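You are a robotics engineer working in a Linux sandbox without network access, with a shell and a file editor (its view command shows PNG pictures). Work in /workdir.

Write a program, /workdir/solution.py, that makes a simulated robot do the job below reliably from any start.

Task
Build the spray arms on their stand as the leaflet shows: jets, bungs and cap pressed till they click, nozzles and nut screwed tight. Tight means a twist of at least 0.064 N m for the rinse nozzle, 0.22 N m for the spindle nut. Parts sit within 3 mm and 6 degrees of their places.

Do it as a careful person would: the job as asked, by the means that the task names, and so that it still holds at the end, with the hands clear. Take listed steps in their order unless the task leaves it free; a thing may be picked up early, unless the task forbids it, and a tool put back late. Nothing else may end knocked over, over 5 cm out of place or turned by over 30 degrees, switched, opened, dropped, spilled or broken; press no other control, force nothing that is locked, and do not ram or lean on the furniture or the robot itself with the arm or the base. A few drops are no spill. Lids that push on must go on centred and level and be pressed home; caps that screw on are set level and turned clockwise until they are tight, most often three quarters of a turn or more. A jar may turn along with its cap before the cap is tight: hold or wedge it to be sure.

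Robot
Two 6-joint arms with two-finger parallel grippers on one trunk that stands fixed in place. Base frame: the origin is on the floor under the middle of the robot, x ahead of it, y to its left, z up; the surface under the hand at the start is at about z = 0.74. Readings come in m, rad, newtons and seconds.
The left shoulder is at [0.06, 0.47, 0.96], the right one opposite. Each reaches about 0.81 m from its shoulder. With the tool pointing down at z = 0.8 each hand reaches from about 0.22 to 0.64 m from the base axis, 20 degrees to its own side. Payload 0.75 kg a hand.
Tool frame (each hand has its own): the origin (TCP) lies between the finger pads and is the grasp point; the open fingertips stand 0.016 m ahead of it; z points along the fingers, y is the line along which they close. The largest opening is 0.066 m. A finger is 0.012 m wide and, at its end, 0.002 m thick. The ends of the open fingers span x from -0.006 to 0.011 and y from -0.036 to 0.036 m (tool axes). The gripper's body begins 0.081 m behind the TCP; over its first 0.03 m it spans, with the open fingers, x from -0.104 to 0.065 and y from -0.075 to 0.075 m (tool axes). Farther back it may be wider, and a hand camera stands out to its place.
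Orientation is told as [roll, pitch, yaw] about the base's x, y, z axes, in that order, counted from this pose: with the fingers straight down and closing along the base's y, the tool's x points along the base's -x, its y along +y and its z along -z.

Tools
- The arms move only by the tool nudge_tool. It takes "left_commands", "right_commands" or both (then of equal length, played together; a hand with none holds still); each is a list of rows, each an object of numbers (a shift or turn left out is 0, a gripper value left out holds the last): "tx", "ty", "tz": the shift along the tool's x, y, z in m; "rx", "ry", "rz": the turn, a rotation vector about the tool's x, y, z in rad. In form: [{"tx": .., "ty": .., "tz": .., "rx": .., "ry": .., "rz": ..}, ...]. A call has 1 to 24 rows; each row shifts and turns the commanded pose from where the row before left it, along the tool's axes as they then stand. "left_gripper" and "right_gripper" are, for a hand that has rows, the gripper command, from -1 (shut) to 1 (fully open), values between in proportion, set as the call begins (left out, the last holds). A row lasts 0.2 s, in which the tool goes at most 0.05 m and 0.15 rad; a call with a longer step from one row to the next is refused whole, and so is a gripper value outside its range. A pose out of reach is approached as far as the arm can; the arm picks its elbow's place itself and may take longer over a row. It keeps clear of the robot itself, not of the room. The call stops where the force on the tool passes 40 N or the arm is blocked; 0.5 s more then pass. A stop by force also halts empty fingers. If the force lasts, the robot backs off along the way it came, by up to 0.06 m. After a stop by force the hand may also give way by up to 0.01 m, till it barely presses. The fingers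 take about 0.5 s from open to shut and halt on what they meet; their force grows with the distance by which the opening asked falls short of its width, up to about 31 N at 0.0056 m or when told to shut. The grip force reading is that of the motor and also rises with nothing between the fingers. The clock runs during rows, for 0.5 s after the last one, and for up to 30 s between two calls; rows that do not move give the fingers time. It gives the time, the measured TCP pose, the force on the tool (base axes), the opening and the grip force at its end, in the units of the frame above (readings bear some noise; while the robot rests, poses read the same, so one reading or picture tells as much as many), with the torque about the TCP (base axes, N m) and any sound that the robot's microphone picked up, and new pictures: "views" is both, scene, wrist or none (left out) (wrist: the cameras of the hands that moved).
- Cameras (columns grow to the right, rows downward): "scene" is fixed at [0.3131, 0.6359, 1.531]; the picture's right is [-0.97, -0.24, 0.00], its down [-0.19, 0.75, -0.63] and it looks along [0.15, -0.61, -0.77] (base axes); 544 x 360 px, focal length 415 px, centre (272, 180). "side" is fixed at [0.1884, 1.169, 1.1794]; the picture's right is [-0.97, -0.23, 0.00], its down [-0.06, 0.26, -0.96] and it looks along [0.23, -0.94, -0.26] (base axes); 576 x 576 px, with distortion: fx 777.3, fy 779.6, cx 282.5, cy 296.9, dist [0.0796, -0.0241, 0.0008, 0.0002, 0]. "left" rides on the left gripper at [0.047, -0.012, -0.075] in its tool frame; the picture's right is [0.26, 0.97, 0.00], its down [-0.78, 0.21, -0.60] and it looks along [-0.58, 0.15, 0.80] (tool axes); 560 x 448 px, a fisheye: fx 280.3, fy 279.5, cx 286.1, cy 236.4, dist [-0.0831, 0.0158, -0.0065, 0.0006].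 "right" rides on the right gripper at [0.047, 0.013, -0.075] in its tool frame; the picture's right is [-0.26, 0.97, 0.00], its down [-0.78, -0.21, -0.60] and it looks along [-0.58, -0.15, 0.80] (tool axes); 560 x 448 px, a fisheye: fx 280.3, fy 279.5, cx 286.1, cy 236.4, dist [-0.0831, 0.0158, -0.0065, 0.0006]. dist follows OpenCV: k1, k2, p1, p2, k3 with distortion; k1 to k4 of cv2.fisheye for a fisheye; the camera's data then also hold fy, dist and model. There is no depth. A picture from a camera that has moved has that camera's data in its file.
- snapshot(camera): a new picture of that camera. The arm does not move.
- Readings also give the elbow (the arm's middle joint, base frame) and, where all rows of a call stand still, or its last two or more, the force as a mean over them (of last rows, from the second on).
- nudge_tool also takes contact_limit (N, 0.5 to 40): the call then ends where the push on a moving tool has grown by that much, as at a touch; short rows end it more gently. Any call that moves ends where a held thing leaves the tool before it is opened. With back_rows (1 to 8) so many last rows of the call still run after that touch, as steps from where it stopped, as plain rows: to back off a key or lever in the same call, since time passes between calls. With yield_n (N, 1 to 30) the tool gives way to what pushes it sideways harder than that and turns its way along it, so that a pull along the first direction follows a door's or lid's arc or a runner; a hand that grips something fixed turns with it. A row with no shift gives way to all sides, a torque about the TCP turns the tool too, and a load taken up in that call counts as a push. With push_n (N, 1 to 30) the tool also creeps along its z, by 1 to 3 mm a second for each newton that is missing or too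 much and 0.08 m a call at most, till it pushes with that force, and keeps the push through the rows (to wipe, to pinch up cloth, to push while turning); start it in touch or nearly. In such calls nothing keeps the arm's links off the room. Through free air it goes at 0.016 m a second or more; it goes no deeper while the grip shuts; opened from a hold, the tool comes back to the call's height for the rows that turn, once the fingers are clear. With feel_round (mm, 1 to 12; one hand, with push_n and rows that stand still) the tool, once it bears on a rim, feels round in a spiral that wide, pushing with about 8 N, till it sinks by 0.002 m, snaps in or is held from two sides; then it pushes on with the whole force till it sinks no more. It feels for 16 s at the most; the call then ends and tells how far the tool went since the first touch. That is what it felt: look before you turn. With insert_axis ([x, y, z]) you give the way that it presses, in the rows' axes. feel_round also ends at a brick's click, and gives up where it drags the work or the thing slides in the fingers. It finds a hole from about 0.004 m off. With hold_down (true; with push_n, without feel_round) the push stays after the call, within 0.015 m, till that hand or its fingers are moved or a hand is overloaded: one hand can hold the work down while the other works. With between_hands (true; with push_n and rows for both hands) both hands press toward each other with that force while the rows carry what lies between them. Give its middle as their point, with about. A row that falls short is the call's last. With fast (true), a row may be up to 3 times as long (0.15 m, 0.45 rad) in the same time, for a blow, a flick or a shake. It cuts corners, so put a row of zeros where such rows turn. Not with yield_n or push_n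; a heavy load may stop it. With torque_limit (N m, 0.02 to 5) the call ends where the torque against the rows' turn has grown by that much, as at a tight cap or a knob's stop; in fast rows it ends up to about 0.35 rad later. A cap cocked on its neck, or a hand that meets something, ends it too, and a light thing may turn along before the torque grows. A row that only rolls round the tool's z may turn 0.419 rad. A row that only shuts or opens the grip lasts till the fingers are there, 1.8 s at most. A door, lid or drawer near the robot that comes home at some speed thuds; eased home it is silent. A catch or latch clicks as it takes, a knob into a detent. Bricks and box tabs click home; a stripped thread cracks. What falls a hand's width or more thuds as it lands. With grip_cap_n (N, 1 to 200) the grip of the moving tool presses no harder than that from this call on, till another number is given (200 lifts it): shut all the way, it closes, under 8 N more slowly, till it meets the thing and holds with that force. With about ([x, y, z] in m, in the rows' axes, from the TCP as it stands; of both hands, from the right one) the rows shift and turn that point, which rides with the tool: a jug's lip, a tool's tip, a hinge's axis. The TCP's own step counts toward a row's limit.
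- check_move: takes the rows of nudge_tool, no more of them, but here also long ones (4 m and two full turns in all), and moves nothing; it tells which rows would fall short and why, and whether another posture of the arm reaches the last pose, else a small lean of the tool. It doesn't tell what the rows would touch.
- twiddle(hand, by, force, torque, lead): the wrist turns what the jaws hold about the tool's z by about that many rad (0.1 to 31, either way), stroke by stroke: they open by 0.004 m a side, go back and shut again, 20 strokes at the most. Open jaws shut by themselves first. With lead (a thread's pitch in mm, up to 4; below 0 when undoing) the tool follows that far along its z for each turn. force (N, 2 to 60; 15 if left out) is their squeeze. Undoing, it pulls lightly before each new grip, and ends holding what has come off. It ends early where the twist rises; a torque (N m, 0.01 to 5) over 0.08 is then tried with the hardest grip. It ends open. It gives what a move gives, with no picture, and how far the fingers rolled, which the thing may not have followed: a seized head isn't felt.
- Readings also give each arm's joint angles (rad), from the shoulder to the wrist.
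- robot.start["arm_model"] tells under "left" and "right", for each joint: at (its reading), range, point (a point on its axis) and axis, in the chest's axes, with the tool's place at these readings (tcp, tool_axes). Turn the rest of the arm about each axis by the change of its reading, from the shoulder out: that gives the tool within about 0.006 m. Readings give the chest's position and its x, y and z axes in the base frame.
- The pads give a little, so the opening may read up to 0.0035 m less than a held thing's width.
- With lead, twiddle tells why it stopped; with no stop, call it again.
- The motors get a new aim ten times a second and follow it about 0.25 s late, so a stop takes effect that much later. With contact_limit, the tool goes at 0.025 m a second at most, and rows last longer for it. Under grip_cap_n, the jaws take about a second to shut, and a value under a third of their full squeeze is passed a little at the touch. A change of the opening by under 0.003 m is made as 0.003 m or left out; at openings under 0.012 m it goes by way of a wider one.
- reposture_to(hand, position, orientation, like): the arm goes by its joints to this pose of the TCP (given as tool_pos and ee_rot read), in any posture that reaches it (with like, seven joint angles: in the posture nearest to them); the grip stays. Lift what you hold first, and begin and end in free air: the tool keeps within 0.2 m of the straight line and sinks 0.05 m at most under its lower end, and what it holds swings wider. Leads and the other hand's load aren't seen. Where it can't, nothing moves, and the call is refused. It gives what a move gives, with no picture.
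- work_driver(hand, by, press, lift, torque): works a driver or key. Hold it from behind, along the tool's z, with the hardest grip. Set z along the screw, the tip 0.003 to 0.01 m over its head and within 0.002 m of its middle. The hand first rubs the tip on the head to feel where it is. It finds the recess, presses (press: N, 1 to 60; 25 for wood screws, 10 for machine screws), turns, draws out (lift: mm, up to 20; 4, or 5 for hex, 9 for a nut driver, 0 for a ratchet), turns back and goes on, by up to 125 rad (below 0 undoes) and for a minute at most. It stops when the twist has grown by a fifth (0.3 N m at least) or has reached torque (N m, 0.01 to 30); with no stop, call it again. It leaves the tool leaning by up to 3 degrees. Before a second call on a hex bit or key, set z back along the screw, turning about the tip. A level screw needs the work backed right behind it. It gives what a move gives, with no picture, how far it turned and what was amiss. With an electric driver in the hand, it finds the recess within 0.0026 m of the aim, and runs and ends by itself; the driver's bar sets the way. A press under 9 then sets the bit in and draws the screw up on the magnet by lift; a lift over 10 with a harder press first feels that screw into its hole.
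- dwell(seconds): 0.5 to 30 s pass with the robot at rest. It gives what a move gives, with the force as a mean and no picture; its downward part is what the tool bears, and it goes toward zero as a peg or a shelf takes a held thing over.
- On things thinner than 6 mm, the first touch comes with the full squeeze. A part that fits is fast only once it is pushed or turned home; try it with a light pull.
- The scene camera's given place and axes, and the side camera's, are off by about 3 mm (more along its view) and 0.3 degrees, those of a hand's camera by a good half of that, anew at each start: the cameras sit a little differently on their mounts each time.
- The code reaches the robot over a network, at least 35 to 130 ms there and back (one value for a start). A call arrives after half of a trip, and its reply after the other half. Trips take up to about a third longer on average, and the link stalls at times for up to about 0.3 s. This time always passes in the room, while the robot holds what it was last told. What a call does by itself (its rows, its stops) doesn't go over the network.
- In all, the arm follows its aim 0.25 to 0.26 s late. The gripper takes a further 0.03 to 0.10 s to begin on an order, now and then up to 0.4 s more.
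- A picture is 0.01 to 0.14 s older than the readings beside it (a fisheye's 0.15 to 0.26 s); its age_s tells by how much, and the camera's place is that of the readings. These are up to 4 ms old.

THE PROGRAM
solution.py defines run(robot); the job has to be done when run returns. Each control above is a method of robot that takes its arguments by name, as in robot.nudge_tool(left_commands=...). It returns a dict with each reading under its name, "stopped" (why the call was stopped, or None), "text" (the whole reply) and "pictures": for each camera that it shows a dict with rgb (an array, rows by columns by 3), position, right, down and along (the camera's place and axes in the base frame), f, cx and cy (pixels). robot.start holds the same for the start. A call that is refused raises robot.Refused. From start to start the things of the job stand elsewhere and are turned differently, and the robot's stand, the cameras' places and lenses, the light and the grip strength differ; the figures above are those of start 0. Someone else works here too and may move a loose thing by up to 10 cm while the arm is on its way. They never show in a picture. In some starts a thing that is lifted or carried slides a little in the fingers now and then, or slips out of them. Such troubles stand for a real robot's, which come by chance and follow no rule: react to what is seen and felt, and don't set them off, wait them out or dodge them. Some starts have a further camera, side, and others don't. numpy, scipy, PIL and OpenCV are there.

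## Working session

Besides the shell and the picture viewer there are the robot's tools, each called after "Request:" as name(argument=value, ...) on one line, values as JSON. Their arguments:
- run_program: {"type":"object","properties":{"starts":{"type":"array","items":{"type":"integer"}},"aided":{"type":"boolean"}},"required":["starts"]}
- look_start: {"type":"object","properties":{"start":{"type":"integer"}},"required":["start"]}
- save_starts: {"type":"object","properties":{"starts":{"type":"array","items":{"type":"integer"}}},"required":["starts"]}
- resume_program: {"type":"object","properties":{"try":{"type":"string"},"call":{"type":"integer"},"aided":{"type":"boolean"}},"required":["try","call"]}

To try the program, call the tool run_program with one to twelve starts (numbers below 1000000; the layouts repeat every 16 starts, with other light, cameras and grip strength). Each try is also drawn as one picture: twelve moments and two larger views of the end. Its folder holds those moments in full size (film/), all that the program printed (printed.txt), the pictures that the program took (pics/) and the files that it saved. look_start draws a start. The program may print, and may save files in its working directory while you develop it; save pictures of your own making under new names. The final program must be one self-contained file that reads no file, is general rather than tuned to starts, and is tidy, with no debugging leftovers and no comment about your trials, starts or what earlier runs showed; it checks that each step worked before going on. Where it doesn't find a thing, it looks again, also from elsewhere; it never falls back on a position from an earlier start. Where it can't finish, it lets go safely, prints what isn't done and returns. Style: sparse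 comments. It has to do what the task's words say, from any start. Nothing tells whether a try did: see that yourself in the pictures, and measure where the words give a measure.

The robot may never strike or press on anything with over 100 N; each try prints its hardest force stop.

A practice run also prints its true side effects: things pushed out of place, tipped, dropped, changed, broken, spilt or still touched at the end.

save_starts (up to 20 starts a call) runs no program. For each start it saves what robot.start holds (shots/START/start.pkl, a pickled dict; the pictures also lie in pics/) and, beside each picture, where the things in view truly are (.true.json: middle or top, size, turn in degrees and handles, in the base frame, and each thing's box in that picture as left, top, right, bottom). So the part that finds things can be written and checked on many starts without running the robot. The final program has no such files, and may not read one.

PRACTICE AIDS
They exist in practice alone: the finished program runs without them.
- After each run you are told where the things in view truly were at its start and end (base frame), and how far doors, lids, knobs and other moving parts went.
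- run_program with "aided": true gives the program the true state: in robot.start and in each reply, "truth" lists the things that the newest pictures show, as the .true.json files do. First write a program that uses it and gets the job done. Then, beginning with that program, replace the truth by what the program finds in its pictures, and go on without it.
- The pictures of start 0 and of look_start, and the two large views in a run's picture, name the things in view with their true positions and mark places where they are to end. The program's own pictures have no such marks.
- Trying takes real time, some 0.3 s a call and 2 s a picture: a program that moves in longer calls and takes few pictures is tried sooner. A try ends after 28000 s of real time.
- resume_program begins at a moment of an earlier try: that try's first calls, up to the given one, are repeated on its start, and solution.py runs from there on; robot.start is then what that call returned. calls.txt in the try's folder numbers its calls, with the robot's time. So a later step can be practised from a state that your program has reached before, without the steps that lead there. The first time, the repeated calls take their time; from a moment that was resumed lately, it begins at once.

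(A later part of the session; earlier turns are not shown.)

```bash
cd /workdir && cat src/j_plan.py
```

```text
PAD = np.array([3.4, 0, 12.2]) * MM
OPEN, PLAY, HOVER = 66 * MM, 8 * MM, 35 * MM
YAWS, TILTS = np.arange(-180, 180, 10) * DEG, np.arange(-60, 61, 5) * DEG
PITCHES = 72
REGRIP = 3.0


def ease(world, arm, T, opening, without=None, lift=HOVER):
    """What speaks against each of the tool poses: its lean, and a lack of room or of reach."""
    q = arm.joints(T)
    slack = np.minimum(arm.chain.slack(q), arm.chain.slack(arm.joints(raised(T, lift))))
    cost, able = np.full(len(T), np.inf), slack > 0.04
    room = world.clearance(T[able], hand_balls(opening), without) / (1.5 * MM)
    tightness = np.where(room > -1, 3 * np.exp(-np.maximum(room, -1) / (1 + world.caution(T[able]))), np.inf)
    cost[able] = (tightness + 0.03 / slack[able]
                  + 2 * np.arccos(np.clip(-T[able, 2, 2], -1, 1)) ** 2 + 0.02 * q[able, 5] ** 2 + 1.5 * world.dislike(T[able]))
    return cost


def way_to(world, arm, goal, balls):
    """Joint positions that lead up, across and down to the pose, no higher than is needed."""
    ways = []
    for level in np.arange(min(arm.pose[2, 3], goal[2, 3]), 1.06, 0.02):
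        up, over = (raised(T, max(level - T[2, 3], 0)) for T in (arm.pose, goal))
        rise = arm.line(up, 0.035) if level > arm.pose[2, 3] + MM else []
        across = arm.arc(over, start=(rise or [arm.q])[-1])
        poses = np.array([arm.pose_at(q) for q in np.linspace((rise or [arm.q])[-1], across[-1], 2 * len(across) + 2)])
        room = world.clearance(poses, balls).min() - 0.6 * MM * len(across)
        ways.append((room, rise + across + (arm.line(goal, 0.025, across[-1]) if level > goal[2, 3] + MM else [])))
        if room > 9 * MM:
            break
    return max(ways, key=lambda way: way[0])[1] if ways else arm.arc(goal)


def outlook(world, arm, point, offset, turned=0.0, tilt=0.1, high=False, held=None):
    """A free tool pose in which the point lies about at the offset, turned so far from facing away from the shoulder."""
    yaw, lean, scale = grid(np.arange(-3, 3.1, 0.1), np.arange(-0.5, 0.9, 0.05), (1, 1.3, 1.7, 2.3))
    R = attitude(heading(point - arm.chain.shoulder) + turned + yaw, lean)
    T = tool_at(point, R, np.outer(scale, offset))
    able = (arm.chain.slack(arm.joints(T)) > 0.12) & (((T[:, 2, 3] > 0.885) & (T[:, 0, 3] < 0.55)) | (not high))
    T = T[able][np.argsort((yaw ** 2 + 4 * (lean - tilt) ** 2 + 3 * (scale - 1) + 2 * world.dislike(T))[able])]
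    for first in range(0, len(T), 200):
        some = T[first:first + 200]
        free = some[world.clearance(some, hand_balls(OPEN, held)) > 12 * MM]
        if len(free):
            return free[0]
    raise Trouble("there is no place to look from")


def grip_of(axis):
    """Numbers the ways of holding a part, by its axis in the tool's frame. The last two hold it by its ends."""
    pitch = np.round(np.arctan2(-axis[..., 0], -axis[..., 2]) * PITCHES / (2 * np.pi)).astype(int) % PITCHES
    return np.where(np.abs(axis[..., 1]) > 0.7, PITCHES + (axis[..., 1] > 0), pitch)


def span(kind, grip):
    return kind.height if grip >= PITCHES else kind.width


def pad_points(thing, tilt):
    """Where the pads take hold of the thing, with the fingertips clear of what it rests on."""
    point = np.tile(apply(thing.T, EZ * thing.kind.hold), (len(tilt), 1))
    support = thing.bottom + thing.kind.stem * (thing.T[2, 2] > 0.6) + (0.6 if thing.kind is RING else 1.8) * MM
    point[:, 2] = np.maximum(point[:, 2], support + (3.5 * np.cos(tilt) + 5 * np.abs(np.sin(tilt))) * MM)
    return point


def grasps(thing, slide=0.0):
    """The tool poses that can hold the thing, so far along its axis from the usual place, and their grips' numbers."""
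    if thing.lying:
        yaws = heading(thing.T[:3, 2]) + np.arange(4) * np.pi / 2
    else:
        yaws = heading(thing.T[:3, 0]) + np.arange(2) * np.pi if thing.kind.length else YAWS
    yaw, tilt = grid(yaws, TILTS)
    R = turn_between(thing.level_axis, thing.T[:3, 2]) @ attitude(yaw, tilt)
    grips, point = grip_of(thing.T[:3, 2] @ R), pad_points(thing, tilt) + slide * thing.T[:3, 2]
    point[grips >= PITCHES, :2] = thing.middle[:2]
    return tool_at(point, R, PAD), grips


def skewed(thing, angle):
    pivot = frame(apply(thing.T, EZ * thing.kind.hold))
    return Thing(thing.kind, pivot @ frame(R=spin(2, angle)) @ inv(pivot) @ thing.T)


class Station:
    """A pose in which a part rests, with each arm's best grasp of it there for each grip.

    Fingers that come down askew turn the part as they shut.
    """

    def __init__(self, world, arms, thing, lift=HOVER, slide=0.0, askew=0.0):
        self.thing, self.slide, self.askew, self.play = thing, slide, askew, PLAY + 6 * MM * abs(askew)
        self.tools, grips = grasps(skewed(thing, askew), slide)
        self.cost, self.choice = np.full((2, PITCHES + 2), np.inf), np.zeros((2, PITCHES + 2), int)
        for k, arm in enumerate(arms):
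            cost = np.full(len(grips), np.inf)
            for some in filter(np.any, (grips < PITCHES, grips >= PITCHES)):
                cost[some] = ease(world, arm, self.tools[some], span(thing.kind, grips[some][0]) + self.play, thing, lift)
            order = np.argsort(-cost)
            self.cost[k, grips[order]], self.choice[k, grips[order]] = cost[order], order
        self.toll, self.way_in = self.cost.copy(), self.choice.copy()
        # a part may be laid down a little aslant
        for shift in (-3, -2, -1, 1, 2, 3) if thing.lying else ():
            near = np.r_[np.roll(np.arange(PITCHES), shift), PITCHES, PITCHES + 1]
            better = self.cost[:, near] + 0.1 * shift ** 2 < self.toll
            self.toll[better] = self.cost[:, near][better] + 0.1 * shift ** 2
            self.way_in[better] = self.choice[:, near][better]


def legs(starts, ends):
    """The cost of taking a part from each station to each other, and the number of the best arm and grip for that."""
    total = np.array([s.cost.ravel() for s in starts])[:, None] + np.array([s.toll.ravel() for s in ends])
    return total.min(2), total.argmin(2)


def stopovers(world, arms, kind):
    """Stations on free spots, where a round part can be set down to be taken anew."""
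    P = sheet(np.arange(0.24, 0.62, 0.008), np.arange(-0.5, 0.5, 0.008), TABLE).reshape(-1, 3)
    P[:, 2], columns = world.floor(P), world.columns()
    apart = beside(columns, P)
    room = np.where(columns[:, 4] > 50 * MM, np.abs(apart), apart).min(1)
    room = np.minimum(room, world.lookup(world.inland, P) - 20 * MM) - kind.width / 2
    worth = 5 * np.minimum(room, 35 * MM) - 10 * (room < 10 * MM) + 0.04 * (P[:, 2] > TABLE)
    stations = []
    for x, y in ((0.38, 0.38), (0.4, 0.24), (0.3, 0.1), (0.3, -0.1), (0.4, -0.24), (0.38, -0.38)):
        k = (worth - np.hypot(P[:, 0] - x, P[:, 1] - y)).argmax()
        for R, height in postures(kind):
            if R[2, 2] > -0.5 and worth[k] > 0:
                stations.append(Station(world, arms, Thing(kind, frame(P[k] + EZ * height, R) @ inv(kind.middle), 0)))
                stations[-1].toll += 1.5 * (kind.stem > 0 and R[2, 2] > 0.5) + 20 * max(35 * MM - room[k], 0)
    return stations


def easiest(world, arms, station):
    """The station, or one with other grasps if the part lies hemmed in: nearer to one of its ends, or else askew."""
    thing, kind, stations = station.thing, station.thing.kind, [station]
    if thing.lying:
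        holds = kind.stem + 2.5 * MM, kind.height - 3.5 * MM
        stations += [Station(world, arms, thing, slide=hold - kind.hold) for hold in holds]
    if thing.lying and min(s.cost.min() for s in stations) > 2.5:
        stations += [Station(world, arms, thing, askew=angle) for angle in (-0.7, -0.35, 0.35, 0.7)]
    return min(stations, key=lambda s: s.cost.min() + 0.2 * bool(s.slide) + 2.5 * abs(s.askew))


def next_move(world, arms, parts, goals):
    """The arm, the part's station, the grip, and the goal or else the stopover to which to take it."""
    kind = goals[0].kind
    starts = [Station(world, arms, part) for part in parts]
    ends = [Station(world, arms, Thing(kind, world.pose(goal)), goal.entry + 12 * MM) for goal in goals]
    cost, how = legs(starts, ends)
    via, makeshifts = np.full(cost.shape, -1), starts
    if not kind.length and cost[linear_sum_assignment(np.minimum(cost, 99))].max() > REGRIP + 2:
        stops = stopovers(world, arms, kind)
        if stops:
            makeshifts = [easiest(world, arms, start) for start in starts]
            onward, between, (there, first) = legs(stops, ends)[0], legs(stops, stops)[0], legs(makeshifts, stops)
            for _ in range(2):
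                onward = np.minimum(onward, (between[:, :, None] + REGRIP + onward).min(1))
            total = there[:, :, None] + REGRIP + onward
            via = np.where(total.min(1) < cost, total.argmin(1), -1)
            cost, how = np.minimum(cost, total.min(1)), np.where(via < 0, how, np.take_along_axis(first, via, 1))
    pair = min(zip(*linear_sum_assignment(np.minimum(cost, 99))), key=lambda pair: cost[pair])
    if cost[pair] == np.inf:
        return None
    k, grip = divmod(how[pair], PITCHES + 2)
    if via[pair] < 0:
        return arms[k], starts[pair[0]], grip, goals[pair[1]]
    return arms[k], makeshifts[pair[0]], grip, stops[via[pair]]


def next_aim(misses):
    """The likeliest offset of a hole from where it was seen, given the offsets at which it is not."""
    P = np.stack(grid(*[np.linspace(-3, 3, 25) * MM] * 2), 1)
    cost = (norm(P, axis=1) / (1.8 * MM)) ** 2 + sum(3 * np.exp(-(norm(P - m, axis=1) / (1.5 * MM)) ** 2) for m in misses)
    return P[cost.argmin()]


def best_stroke(world, arms, thing, at_hand):
    """The arm, the tool's tilt, and the first and last heading of the stroke that turns the thing best."""
    options = []
    for arm, tilt in itertools.product(arms, TILTS[np.abs(TILTS) < 0.9]):
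        T = tool_at(pad_points(thing, np.array([tilt])), attitude(YAWS, tilt), PAD)
        q, cost = arm.joints(T), ease(world, arm, T, thing.kind.width + 1.4 * PLAY) - 2 * tilt ** 2
        for allowed, penalty in ((1.3, 0), (4, 8)):
            good = (cost < allowed) & (q[:, 4] > 0.4)
            linked = np.tile(good & np.roll(good, -1) & (np.abs(np.roll(q, -1, 0) - q).max(1) < 0.45), 2)
            for run, in ndimage.find_objects(ndimage.label(linked)[0]):
                length, low = (run.stop - run.start) * 10 * DEG, YAWS[run.start % len(YAWS)]
                effort = (1 + 3 / length) * (1 + 2 * tilt ** 2) - 0.2 * (arm is at_hand) + penalty
                options.append((effort, arm, tilt, low + length, low))
    if not options:
        raise Trouble(f"no hand can turn the {thing.kind.name}")
    return min(options, key=lambda option: option[0])[1:]


def strain(world, arms, S):
    """How far the tools would have to lean to build on the stand, at each of its poses S."""
    total = 0
    for goal in world.goals:
        kind, T = goal.kind, S @ inv(world.stand.T) @ world.pose(goal)
        parts = [part.middle for part in world.loose if part.kind is kind] or [world.stand.middle]
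        offs = [(T[..., :3, 3] - arm.chain.shoulder) * (1, 1, 0) for arm in arms]
        leans = np.maximum(norm(offs, axis=-1) - 0.565, 0) / 0.21
        if kind.length:
            leans = leans / np.maximum(np.abs((unit(np.array(offs)) * T[..., :3, 0]).sum(-1)), 0.25)
        lean = leans[int(np.mean(parts, 0)[1] < 0)]
        total = total + np.minimum(lean ** 2 + 20 * np.maximum(lean - 0.62, 0) ** 2, 1.5 + 3 * leans.min(0) ** 2)
        total = total + 3 * (kind.pitch > 0) * leans.min(0) ** 2 + 2 * ramp(T[..., 0, 3], 0.29, 0.19) ** 2
        total = total + 0.15 * ramp(world.lookup(world.inland, T[..., 3]), 0.01, -0.02)
    return total


def stand_room(world, S):
    """For poses of the stand: the plate's least gap to the things around, and to the loose parts alone."""
    side = np.linspace(-1, 1, 9)[:-1]
    rim = np.vstack([np.c_[side, np.ones(8), 0 * side] @ spin(2, k * np.pi / 2) for k in range(4)]) * STAND.width / 2
    P = np.float32(rim @ S[..., :3, :3].swapaxes(-1, -2) + S[..., None, :3, 3])
    room = np.minimum(world.lookup(world.inland, P) + 20 * MM, world.lookup(world.leeway, P)).min(-1)
    parts = np.ones(S.shape[:-2])
    for thing in world.trays + world.loose:
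        if beside(world.stand.columns()[:1], thing.middle)[0] > 0:
            apart = beside(thing.columns()[:1], P).min((-2, -1))
            room = np.minimum(room, apart)
            parts = parts if thing in world.trays else np.minimum(parts, apart)
    return room, parts


def best_haul(world, arms, first_heading):
    """The arm, and the first and last tool pose of the pull on a cradle that helps most; None if none helps."""
    def worth(S):
        room, parts = stand_room(world, S)
        return room, strain(world, arms, S) + 30 * np.maximum(35 * MM - parts, 0)

    start, options = world.stand.T, []
    room, now = worth(start)
    shifts = np.stack(grid(np.arange(-0.18, 0.07, 0.012), np.arange(-0.12, 0.121, 0.012), [0]), 1)
    for k in range(4):
        handle = along(k * np.pi / 2) * 89.25 * MM + EZ * (55 if k % 2 else 22) * MM
        yaws, poses = np.full(len(shifts), heading(start[:3, 0])), []
        for share in np.arange(1, 7) / 6:
            # the stand trails its handle
            yaws = yaws + np.cross(spin(2, yaws) @ handle, shifts / 6)[:, 2] / 0.0235
            poses.append(tool_at(apply(start, handle) + shifts * share, spin(2, yaws), handle))
        rooms, costs = worth(np.array(poses))
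        free = (rooms.min(0) > min(room - 2 * MM, 8 * MM)) & (rooms[-1] > min(room, 8 * MM))
        free &= np.abs(wrap(yaws - first_heading, np.pi)) < 24 * DEG
        cost = np.where(free, costs[-1] + 2 * norm(shifts, axis=1) + 1.5 * np.abs(yaws - heading(start[:3, 0])), np.inf)
        grasp = tool_at(handle, attitude(*grid((k + np.array([-1, 1])) * np.pi / 2, TILTS[5:-5])), PAD)
        for arm in arms:
            first = ease(world, arm, start @ grasp, 30 * MM)
            last = poses[-1][:, None] @ grasp
            q = arm.joints(last)
            able = (arm.chain.slack(q) > 0.08) & (np.abs(q - arm.joints(start @ grasp)).max(-1) < 1.5)
            able &= last[..., 0, 3] > 0.295
            total = np.where(able, cost[:, None] + 0.3 * first, np.inf)
            i, j = np.unravel_index(total.argmin(), total.shape)
            options.append((total[i, j], arm, start @ grasp[j], last[i, j]))
    best = min(options, key=lambda option: option[0])
    return best[1:] if best[0] < now - 0.25 else None
```

```bash
cd /workdir && cat src/k_job.py
```

```text
class Hands:
    """Moves the arms about the table, and keeps the knowledge of it up to date."""

    def __init__(self, robot):
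        self.robot, self.world = robot, World()
        self.arms = [Arm(robot, side) for side in ("left", "right")]
        self.out, self.held, self.origin, self.target, self.searches = None, None, None, np.eye(4), 0

    def nearest(self, point):
        return self.arms[int(point[1] < 0)]

    def travel(self, arm, goal, opening=None, look=True):
        if self.out not in (None, arm):
            self.park()
        self.out, self.target = arm, goal
        balls = hand_balls(max(opening or 0, arm.opening), self.held)
        arm.follow(way_to(self.world, arm, goal, balls), rest=2 * look, opening=opening, look=look)
        return arm.eye() if look else None

    def park(self):
        if self.out:
            self.travel(self.out, frame((0.3, 0.36 * np.sign(self.out.chain.shoulder[1]), 0.97), DOWN), look=False)
        self.out = None

    def view(self, arm, point, offset, *how, **more):
        arm = self.out if self.held else arm
        goal = outlook(self.world, arm, point, np.array(offset), *how, held=self.held, **more)
        return self.travel(arm, goal, None if self.held else OPEN)

    def retreat(self, arm):
        """Rises till the fingers are free to open."""
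        poses = raised(arm.pose, np.arange(0.02, 0.15, 0.01)[:, None])
        free = self.world.clearance(poses, hand_balls(OPEN, self.held)) > 8 * MM
        goal = poses[free.argmax() if free.any() else -1]
        try:
            arm.follow(arm.line(goal, 0.015), learn=False)
        except Trouble:
            if arm.holding or self.held:
                raise
            arm.follow(arm.line(goal, 0.015), learn=False)

    def table_views(self, arm):
        side, twist = np.sign(arm.chain.shoulder[1]), (-1) ** self.searches
        for x, y, turned, tilt in ((0.34, 0.07, 0.7, 0), (0.56, 0.12, 0.3, 0.3), (0.55, 0.26, -0.6, 0.2),
                                   (0.53, 0.44, 0.5, 0.1), (0.35, 0.44, -0.9, 0), (0.36, 0.25, 1.0, -0.1)):
            yield self.view(arm, np.array([x, side * y, TABLE]), EZ * 0.17, turned * side * twist, tilt, high=True)

    def stand_views(self, arm):
        for distance, turned, tilt in ((0.2, 0, 0.2), (0.15, 0.9, 0.3), (0.15, -0.9, 0.3)):
            yield self.view(arm, self.world.stand.T[:3, 3] + EZ * 0.03, EZ * distance, turned, tilt, high=True)

    def seek_stand(self, eyes, sway=1.0):
        """Looks for the stand in the pictures, and then from above."""
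        near = self.world.stand.T[:3, 3] if self.world.stand else np.array([0.5, 0, TABLE])
        more = (self.view(arm, near + shift, EZ * 0.24, turned, 0.2, high=True)
                for shift, turned in ((0, 0), (-0.08 * EX, 0.8), (0.08 * EX, -0.8))
                for arm in sorted(self.arms, key=lambda arm: arm is not self.out))
        for eye in itertools.chain(eyes, more):
            stand = self.world.find_stand(eye, sway)
            if stand:
                self.world.stand = stand
                return
        raise Trouble("the stand is not to be seen")

    def survey(self):
        """Calibrates the arms and their cameras, and finds the stand, the trays and the parts."""
        world, calibration, eyes = self.world, Calibration(self.arms), []
        for arm in self.arms:
            first = arm.eye()
            arm.sync()
            arm.follow(arm.arc(frame((0.33, 0.33 * np.sign(arm.chain.shoulder[1]), 0.97), DOWN)), rest=2,
                       opening=30 * MM, look=True)
            fit_mount(arm, [first, arm.eye()])
        scene = self.robot.start["pictures"]["scene"]
        world.stand = world.find_stand(Eye(scene, camera_pose(scene)))
        if not world.stand:
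            self.seek_stand([], 6.0)
        calibration.add_mark(world.stand, 8 * MM)
        for arm in self.arms:
            seen = []
            for eye in itertools.chain(self.stand_views(arm), self.table_views(arm)):
                share = calibration.sight(eye, world.stand, 0.55)
                stand = 0 < share < 0.4 and world.find_stand(eye, 1.0 if calibration.knows(arm) else 6.0)
                if stand:
                    world.stand = stand
                    calibration.add_mark(stand, 15 * MM)
                    share = calibration.sight(eye, stand, 0.55)
                eyes.append(eye)
                seen += [(eye, world.stand)] * int(share > 0.55)
                calibration.solve(eyes)
            if not calibration.knows(arm):
                raise Trouble(f"the {arm.side} hand's camera doesn't see the stand")
            arm.gain = colour_gain(seen)
        self.park()
        world.find_trays(eyes)
        for mark in world.trays:
            calibration.add_mark(mark, 4 * MM)
            for eye in eyes:
                calibration.sight(eye, mark, 0.5)
        calibration.solve(eyes)
        world.map_table(eyes)
        world.find_parts(eyes)

    def search(self):
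        """Looks the whole table over again, from other sides than the last time."""
        world = self.world
        self.searches += 1
        world.phantoms = world.phantoms if self.searches % 3 else []
        eyes = [eye for arm in sorted(self.arms, key=lambda arm: arm is not self.out)
                for eye in itertools.chain(self.stand_views(arm), self.table_views(arm))]
        self.locate(eyes[9], 6 * MM)
        world.find_trays(eyes)
        world.find_parts(eyes)

    def inspect(self, part):
        point = part.middle
        arm = self.nearest(point)
        distance = 0.17 if part.kind.length else 0.09
        self.world.find_again([self.view(arm, point, EZ * distance, turned) for turned in (-0.7, 0.7)], part)

    def locate(self, eye, shift=2 * MM, without=None):
        """The fit of the stand in the picture; None if it had to be sought elsewhere."""
        covers = [(self.held.kind.shape, inv(eye.arm.mount) @ self.held.T)] if self.held else []
        if without and without.filled:
            covers.append((without.kind.shape, inv(eye.T) @ self.world.seated(without).T))
        for shift in (shift, shift + 8 * MM):
            fit = self.world.fit_stand(eye, self.world.stand.T, shift, 1.0, covers, without)
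            if fit.share > 0.55 and fit.count > 40:
                self.world.stand = Thing(STAND, fit.T)
                return fit
        self.seek_stand([])

    def approach(self, arm, pose, opening=None):
        """Goes to the pose, which is given on the stand, and returns the stand's fit as seen from there."""
        local = inv(self.world.stand.T) @ pose
        for _ in range(3):
            goal = self.world.stand.T @ local
            if arm.chain.slack(arm.joints(goal)) < 0.01:
                break
            eye = self.travel(arm, goal, opening)
            if self.held:
                self.check_held(eye)
            fit = self.locate(eye)
            if fit and norm(gap(self.world.stand.T @ local, goal)[:3]) < 8 * MM:
                return fit
        raise Trouble("the stand is not where it was")

    def check_held(self, eye):
        """Measures how the part lies in the fingers."""
        kind, camera = self.held.kind, inv(eye.arm.mount)
        part = inv(frame(PAD)) @ self.held.T

        stand = [(STAND.shape, inv(eye.T) @ self.world.stand.T)]

        def fitted(spread):
            sight = Sight(eye, kind.shape, lambda x: camera @ moved(frame(PAD), x) @ part, lambda x: stand)
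            fit = Fit([sight], spread).search().refine()
            return (fit.share, moved(frame(PAD), fit.x) @ part) if len(sight.P) > 15 else (0.5, self.held.T)

        share, T = fitted((2 * MM, 0.7 * MM, 2 * MM, 0.015, 0.06, 0.015))
        if share < (0.5 if kind is CAP else 0.7):
            wider = fitted((5 * MM, 0.7 * MM, 5 * MM, 0.04, 0.3, 0.04))
            share, T = wider if wider[0] > max(share + 0.08, 0.55) else (share, T)
        if share < 0.38:
            raise Trouble(f"the {kind.name} is not in the fingers as it should be")
        self.held = Thing(kind, T)

    def pick(self, arm, station, grip):
        """Takes up the part, unless it turns out to lie otherwise than was thought."""
        world, part = self.world, station.thing
        kind, choice = part.kind, station.choice[self.arms.index(arm), grip]
        width, above = span(kind, grip), raised(station.tools[choice], HOVER)
        wide = [min(width + more, OPEN) for more in (3 * PLAY, 2 * PLAY)]
        wide = [w for w in wide if world.clearance(above[None], hand_balls(w), part)[0] > 4 * MM] + [width + station.play]
        eye = self.travel(arm, above, wide[0])
        if part.bottom < TABLE + 20 * MM:
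            world.shade(eye)
        lean = (0.02, 0.02, 0.02) if kind.length else (0.05, 0.05, 0.08 if part.lying else 0.001)
        fit = fit_in([eye], kind, part.T, (2 * MM, 2 * MM, MM) + lean, 1200)
        seen = Thing(kind, fit.T).rested()
        if fit.share < (0.45 if part.trust == 2 else 0.62) or fit.count < 15:
            world.mishaps += [above] * (part.trust == 2)
            part.trust = 0
            return False
        part.T, part.trust, turned = seen.T, 0, skewed(seen, station.askew)
        tool = grasps(turned, station.slide)[0][choice]
        room = [world.clearance(tool[None], hand_balls(width + more), part)[0] for more in (station.play, 3 * PLAY)]
        play = 2 * PLAY if room[1] > min(room[0] - 0.3 * MM, 3 * MM) else station.play
        arm.settle(tool, PAD, (MM, 1.2 * MM), opening=width + play)
        held = Thing(kind, inv(arm.pose) @ turned.T)
        held.T[1, 3] -= held.middle[1]
        arm.grip(width - kind.squeeze)
        if not arm.holding or not -4.5 * MM < arm.opening - width < 3 * MM:
            raise Trouble(f"the fingers missed the {kind.name}")
        world.loose.remove(part)
        self.held, self.origin, arm.weight = held, seen, kind.weight
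        arm.follow(arm.line(raised(arm.pose, 30 * MM), 0.008), rest=2, learn=False, look=True)
        self.check_held(arm.eye())
        return True

    def release(self, arm):
        if arm.holding:
            arm.grip(min(arm.opening + PLAY + 1.5 * MM, OPEN))
        self.held, arm.weight = None, 0.0
        self.retreat(arm)

    def set_down(self, arm, stations):
        """Puts the held part on the station that suits the grip best."""
        k, grip = self.arms.index(arm), grip_of(self.held.T[:3, 2])
        station = min(stations, key=lambda s: s.toll[k, grip], default=None)
        if not station or station.toll[k, grip] == np.inf:
            return False
        tool, kind = station.tools[station.way_in[k, grip]].copy(), self.held.kind
        eye = self.travel(arm, raised(tool, 25 * MM))
        with contextlib.suppress(Trouble):
            self.check_held(eye)
        part = Thing(kind, tool @ self.held.T)
        tool[:2, 3] += (station.thing.middle - part.middle)[:2]
        tool[2, 3] += max(station.thing.bottom - part.bottom, -1.5 * MM)
        with contextlib.suppress(Trouble):
            arm.settle(tool, PAD, (3 * MM, 1.5 * MM), 2)
        self.world.loose.append(Thing(kind, station.thing.T, 0))
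        self.release(arm)
        return True

    def recover(self):
        """Frees the hand after a mishap."""
        arm, world = self.out, self.world
        if not arm:
            return
        arm.sync()
        if self.held and arm.holding:
            with contextlib.suppress(Trouble):
                self.retreat(arm)
            kind = self.held.kind
            stations = [Station(world, self.arms, self.origin)] if kind.length else stopovers(world, self.arms, kind)
            if self.set_down(arm, stations):
                return
            self.travel(arm, raised(self.origin.T @ inv(self.held.T), 2 * MM), look=False)
        if self.held:
            part = Thing(self.held.kind, arm.pose @ self.held.T, 0)
            part.T[2, 3] += world.floor(part.middle) - part.bottom
            world.loose.append(part)
        self.release(arm)


class Job(Hands):
    """Builds the spray arms."""

    first_heading = 0.0

    def haul(self):
        """Draws the stand into good reach."""
        world = self.world
        for _ in range(4):
            plan = best_haul(world, self.arms, self.first_heading)
            if not plan:
                return
            arm, first, last = plan
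            local, shift = inv(world.stand.T) @ first, apply(last, PAD) - apply(first, PAD)
            tool = self.approach(arm, raised(first, 45 * MM), 32 * MM).frames[None] @ local
            arm.settle(tool, PAD, (2 * MM, 2 * MM), 2)
            arm.grip(0)
            if arm.opening > 7 * MM:
                with contextlib.suppress(Trouble):
                    self.pull(arm, shift, turn_of(last[:3, :3] @ first[:3, :3].T))
            moved_to = arm.pose @ inv(tool) @ world.stand.T
            world.stand = Thing(STAND, flat(*moved_to[:2, 3], TABLE, heading(moved_to[:3, 0])))
            arm.grip(30 * MM)
            self.retreat(arm)
            self.locate(self.view(arm, world.stand.T[:3, 3], EZ * 0.16, high=True), 8 * MM)

    def pull(self, arm, shift, turned):
        end, R, force = apply(arm.pose, PAD) + shift, arm.pose[:3, :3], 9.0
        for _ in range(24):
            here = apply(arm.pose, PAD)
            left, way = (end - here) @ unit(shift), unit((end - here) * (1, 1, 0))
            if left < 8 * MM:
                break
            step = min(0.6 * left, 18 * MM)
            share = np.clip(1 - (left - step) / norm(shift), 0, 1)
            q = arm.line(tool_at(end - way * (left - step), turn(turned * share) @ R, PAD))[-1]
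            lead = q + arm.give(q, way * force + EZ * 7, PAD) - arm.q
            lead *= min(1, 0.072 / norm(arm.chain.jacobian(q)[:3] @ lead))
            arm.lead_to(arm.q + arm.lead(q) + lead, (0.3, 0.6, 1))
            force = np.clip(force + 150 * (0.8 * step - (apply(arm.pose, PAD) - here) @ way), 3, 18)
        arm.follow([arm.q] * 2, learn=False)

    def place(self, arm, goal):
        """Puts the held part in its hole or on the spindle."""
        world, kind = self.world, goal.kind
        for attempt in range(4):
            yaws = np.arange(2) * np.pi if kind.length else YAWS
            tools = world.pose(goal) @ frame(R=spin(2, yaws)) @ inv(self.held.T)
            cost = ease(world, arm, tools, kind.width + PLAY, lift=goal.entry + 12 * MM)
            if cost.min() == np.inf:
                raise Trouble(f"the {kind.name} can't be brought to its place in this grip")
            outward = unit((tools[:, :3, 3] - arm.chain.shoulder) * (1, 1, 0))
            cost += 0.05 * np.abs(arm.joints(tools) - arm.q).max(1) - 0.3 * (tools[:, :3, 1] * outward).sum(1) ** 2
            fit = self.approach(arm, raised(tools[cost.argmin()], goal.entry + 12 * MM))
            arm.sounds = ""
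            if self.insert(arm, goal, fit.frames[goal.carrier] @ goal.local, attempt > 1):
                held, self.held = self.held, None
                goal.fill()
                if kind.click:
                    self.press(arm, goal, PAD)
                # a bung topples if it is let go before it has clicked
                if goal.clicked or kind is not BUNG:
                    self.release(arm)
                    goal.hear(arm.sounds)
                    return self.examine(arm, goal)
                self.held, goal.filled = held, False
                self.retreat(arm)
            world.mishaps.append(self.target)
        raise Trouble(f"the {kind.name} would not go on")

    def insert(self, arm, goal, seat, feel):
        """Lowers the part to its seat, pecking round if it meets the rim, and tells whether it got there."""
        kind, tip, part = goal.kind, self.held.T[:3, 3], arm.pose @ self.held.T
        R = turn_between(part[:3, 2], unit(seat[:3, 2] + goal.lean * seat[:3, 0])) @ part[:3, :3]
        if kind.length:
            R = spin(2, wrap(heading(seat[:3, 0]) - heading(R[:, 0]), np.pi)) @ R

        def tool(height, offset=(0, 0)):
            return frame(apply(seat, (*offset, height)), R) @ inv(self.held.T)

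        def now():
            return apply(inv(seat) @ arm.pose, tip)

        def lower(height, passed, feel):
            if now()[2] > height + 3 * MM:
                arm.follow(arm.line(tool(height), 0.008), learn=False)
            if feel and now()[2] > passed:
                arm.feel_down()
            return now()[2] < passed

        def entered():
            aside, height = norm(now()[:2]), now()[2]
            if goal.carrier:
                return "snap" in arm.sounds or height + 1.5 * max(aside - 2 * MM, 0) < kind.loose + 2.2 * MM
            return height < goal.entry - 2.5 * MM

        misses = []
        while not entered() and len(misses) < 4:
            arm.settle(tool(goal.entry + 4 * MM, next_aim(misses)), tip, (0.7 * MM if goal.carrier else MM, 1.5 * MM), 3)
            arm.sink(tip, now()[2] - goal.entry + (3.5 if goal.carrier else 6.5) * MM)
            misses.append(now()[:2])
            if not entered() or kind is BUNG:
                arm.work_in(tip, 6.5 if kind is BUNG else 4.5)
            if feel and not entered():
                arm.feel_down()
                break
        there = entered()
        if there and not goal.carrier:
            step = SPINDLE_STEP - goal.local[2, 3]
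            there = ((step < 3 * MM or lower(max(step - 8 * MM, -2 * MM), step - 2.5 * MM, True))
                     and lower(kind.loose - 2 * MM, kind.loose + 3 * MM, feel) and norm(now()[:2]) < 4 * MM)
        if not there:
            arm.follow(arm.line(tool(goal.entry + 12 * MM), 0.008), learn=False)
        return there

    def press(self, arm, goal, point):
        """Presses harder and harder till it clicks."""
        rest, start = arm.aim, apply(arm.pose, point)
        try:
            for share in (0.65, 0.95, 1.2, 1.45, 1.7):
                if "snap" in arm.sounds or arm.force > 31 or norm(apply(arm.pose, point) - start) > 11 * MM:
                    break
                arm.lead_to(rest + arm.give(arm.q, -EZ * share * goal.kind.click, point), (0.5, 1, 1))
            arm.lead_to(rest, (0.7, 1))
        finally:
            goal.hear(arm.sounds)

    def press_again(self, goal):
        """Presses on the part's top with the fingers shut."""
        world, kind = self.world, goal.kind
        yaw, tilt = grid(YAWS, TILTS)
        tips = np.c_[3.4 + 5 * np.clip(tilt / 0.15, -1, 1), 0 * tilt, 0 * tilt + 15.7] * MM
        tools = tool_at(apply(world.pose(goal), EZ * (kind.height + 4 * MM)), attitude(yaw, tilt), tips)
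        costs = np.array([ease(world, arm, tools, 0) for arm in self.arms])
        k, best = np.unravel_index(costs.argmin(), costs.shape)
        if costs[k, best] == np.inf:
            raise Trouble(f"no hand can press the {kind.name}")
        arm, tip = self.arms[k], tips[best]
        seat = self.approach(arm, raised(tools[best], 25 * MM), 30 * MM).frames[goal.carrier] @ goal.local
        top = apply(seat, EZ * (kind.height + max(goal.proud, kind.loose) + 4 * MM))
        arm.grip(0)
        arm.settle(tool_at(top, tools[best][:3, :3], tip), tip, (0.8 * MM, 1.5 * MM))
        arm.sounds = ""
        arm.sink(tip, 6 * MM + goal.proud)
        self.press(arm, goal, tip)
        self.retreat(arm)
        goal.tries += 1
        self.examine(arm, goal)

    def screw(self, goal):
        """Turns the part clockwise, stroke by stroke, down its thread and on till it is hard to turn."""
        kind, part = goal.kind, self.world.seated(goal)
        arm, tilt, first, last = best_stroke(self.world, self.arms, part, self.out)
        yaws = np.linspace(first, last, int((first - last) / (0.26 - 0.12 * abs(tilt))) + 2)
        height = (pad_points(part, np.array([tilt]))[0] - part.T[:3, 3])[2]
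        opening, spare = kind.width + 1.4 * PLAY, 1.2 * kind.pitch + 0.3 * MM
        above = tool_at(apply(part.T, EZ * (height + 25 * MM)), attitude(first, tilt), PAD)
        seat = self.approach(arm, above, opening).frames[goal.carrier] @ goal.local
        limit, twist = kind.tight + 0.1 + 0.15 * abs(tilt), 0.0
        left, stops, at = max(goal.proud, kind.loose - goal.wound) + spare, 0, 0
        for _ in range(24):
            point = apply(seat, EZ * (height + max(left - spare, 0)))
            tools = tool_at(point, attitude(yaws, tilt), PAD)
            path = list(np.unwrap(arm.joints(tools), axis=0))
            if at:
                arm.follow(path[at - 1::-1], rest=1, fast=True)
            arm.settle(tools[0], PAD, (1.5 * MM, 1.8 * MM), 3)
            arm.grip(kind.width - kind.squeeze)
            if not -4 * MM < arm.opening - kind.width < 2 * MM:
                raise Trouble(f"the fingers missed the {kind.name}")
            at = 0
            while not at or (at < len(path) - 1 and twist < limit and (left > spare or at < 8)):
                easy = twist < limit and left > spare + 0.3 * kind.pitch
                piece = path[at + 1:][:6 if easy else int(np.clip((0.62 - twist) / 0.15, 1, 3))]
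                twist = self.wind(arm, piece, point, limit)
                wound = len(piece) * (yaws[0] - yaws[1]) * kind.pitch / (2 * np.pi)
                at, left, goal.wound = at + len(piece), left - wound, goal.wound + wound
                goal.proud = max(left - spare, 0)
            arm.grip(opening)
            hard = twist > limit + 0.15
            stops += (3 if hard else twist >= limit) if left < spare + kind.pitch else hard
            if left < 0 or stops > 2:
                goal.done, goal.tries = True, goal.tries + 1
                break
        self.retreat(arm)
        self.examine(arm, goal)

    def wind(self, arm, path, point, limit):
        """Turns what is gripped at the point, and tells the twist: the limit at least if the fingers roll off."""
        try:
            arm.follow(path, rest=1, learn=False, fast=True, push=2.5)
        except Trouble:
            return limit
        return max(arm.twist(), limit * (norm((apply(arm.pose, PAD) - point)[:2]) > 4 * MM))

    def behold(self, arm, goal):
        """The pose, counted from its seat, of the part as seen from the side; None if there is no such part."""
        kind, point, found = goal.kind, self.world.seated(goal).middle, [(0.0, None)]
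        facing = wrap(heading(-arm.pose[:3, 0]) - heading(point - arm.chain.shoulder))
        for turned in (facing, facing + 1.3, facing - 1.3):
            eye = self.view(arm, point, np.array([-0.06, 0, 0.04]) * (1.5 if kind.length else 1), turned, 0.1)
            stand = self.locate(eye, without=goal)
            if not stand:
                continue
            for doubt, shift, lean in ((0, 0.4 * MM, 0.02), (0.12, 2 * MM, 0.01 if kind.length else 0.2)):
                seat = inv(eye.T) @ stand.frames[goal.carrier] @ goal.local
                start = frame(EZ * ((goal.proud if goal.filled else kind.loose) + shift))
                sight = Sight(eye, kind.shape, lambda x: seat @ moved(start, x), lambda x: stand.covers)
                fit = Fit([sight], (shift, shift, 2 * MM + shift, lean, lean, 0.015)).search().refine()
                found.append((fit.share * (fit.count > 25) - doubt, moved(start, fit.x)))
                if found[-1][0] > 0.62:
                    return found[-1][1]
        share, T = max(found, key=lambda fit: fit[0])
        return T if share > 0.5 else None

    def examine(self, arm, goal):
        """Checks that the part is in its place, and how high it sits."""
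        world, kind, T = self.world, goal.kind, self.behold(arm, goal)
        expected = goal.filled
        highest = 6.8 * MM if kind.click else kind.loose + 3.5 * MM
        goal.filled = T is not None and norm(T[:2, 3]) < 2.5 * MM and T[2, 3] < highest
        goal.proud = max(T[2, 3], 0) if goal.filled else 0.0
        if kind.click:
            # a bung clicks in a little aslant, till it is pressed on its top
            goal.done = (goal.proud < (2.5 if goal.clicked else min(0.7 * (goal.tries - 1), 1.5)) * MM
                         and goal.tries >= (kind is BUNG))
        elif kind.tight:
            goal.done = goal.done and goal.proud < min(0.5 + 0.5 * goal.tries, 2) * MM
        goal.done = goal.filled and (goal.done or not (kind.click or kind.tight))
        if goal.done:
            goal.proud = 0.0
        elif not goal.filled and T is not None:
            world.loose.append(Thing(kind, world.pose(goal) @ T, 2))
        elif not goal.filled and expected:
            world.loose.append(Thing(kind, world.pose(goal), 0))

    def advance(self, step):
        """Does the next thing that this step of the leaflet needs."""
        world, kind = self.world, step[0].kind
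        if self.held:
            return self.recover()
        for goal in step:
            if goal.filled and not goal.done:
                if kind.tight or kind.click:
                    return self.screw(goal) if kind.tight else self.press_again(goal)
                return self.examine(self.out or self.arms[0], goal)
        parts, vacant = [part for part in world.loose if part.kind is kind], [goal for goal in step if not goal.filled]
        for part in parts:
            if not part.trust:
                return self.inspect(part)
        move = next_move(world, self.arms, parts, vacant) if parts else None
        if not move:
            self.search()
            if not any(part.kind is kind and part.trust for part in world.loose):
                for goal in vacant:
                    self.examine(self.nearest(world.pose(goal)[:3, 3]), goal)
            return None
        arm, station, grip, where = move
        if not self.pick(arm, station, grip):
            return None
        if isinstance(where, Goal):
            return self.place(arm, where)
        if not self.set_down(arm, [where]):
            raise Trouble(f"the {kind.name} can't be set down in this grip")

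    def attempt(self, action, *arguments):
        """Runs the action, and frees the hand if it goes wrong."""
        for k, act in enumerate([lambda: action(*arguments)] + [self.recover] * 3):
            try:
                act()
                return k == 0
            except (Trouble, self.robot.Refused) as trouble:
                print(trouble)
                self.world.mishaps.append(self.target)
        return False

    def build(self):
        if not any(self.attempt(self.survey) for _ in range(2)):
            return
        self.first_heading = heading(self.world.stand.T[:3, 0])
        any(self.attempt(self.haul) for _ in range(3))
        for step in self.world.steps:
            self.searches, self.world.mishaps = 0, []
            for _ in range(16 + 8 * len(step)):
                if self.searches < 5 and not all(goal.done for goal in step):
                    self.attempt(self.advance, step)
            if not all(goal.done for goal in step):
                return


def run(robot):
    job = Job(robot)
    job.build()
    if job.held:
        job.attempt(job.recover)
    job.attempt(job.park)
    undone = [goal.kind.name for goal in job.world.goals if not goal.done]
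    print("Not done: " + ", ".join(undone) if undone else "The spray arms are built.")
```

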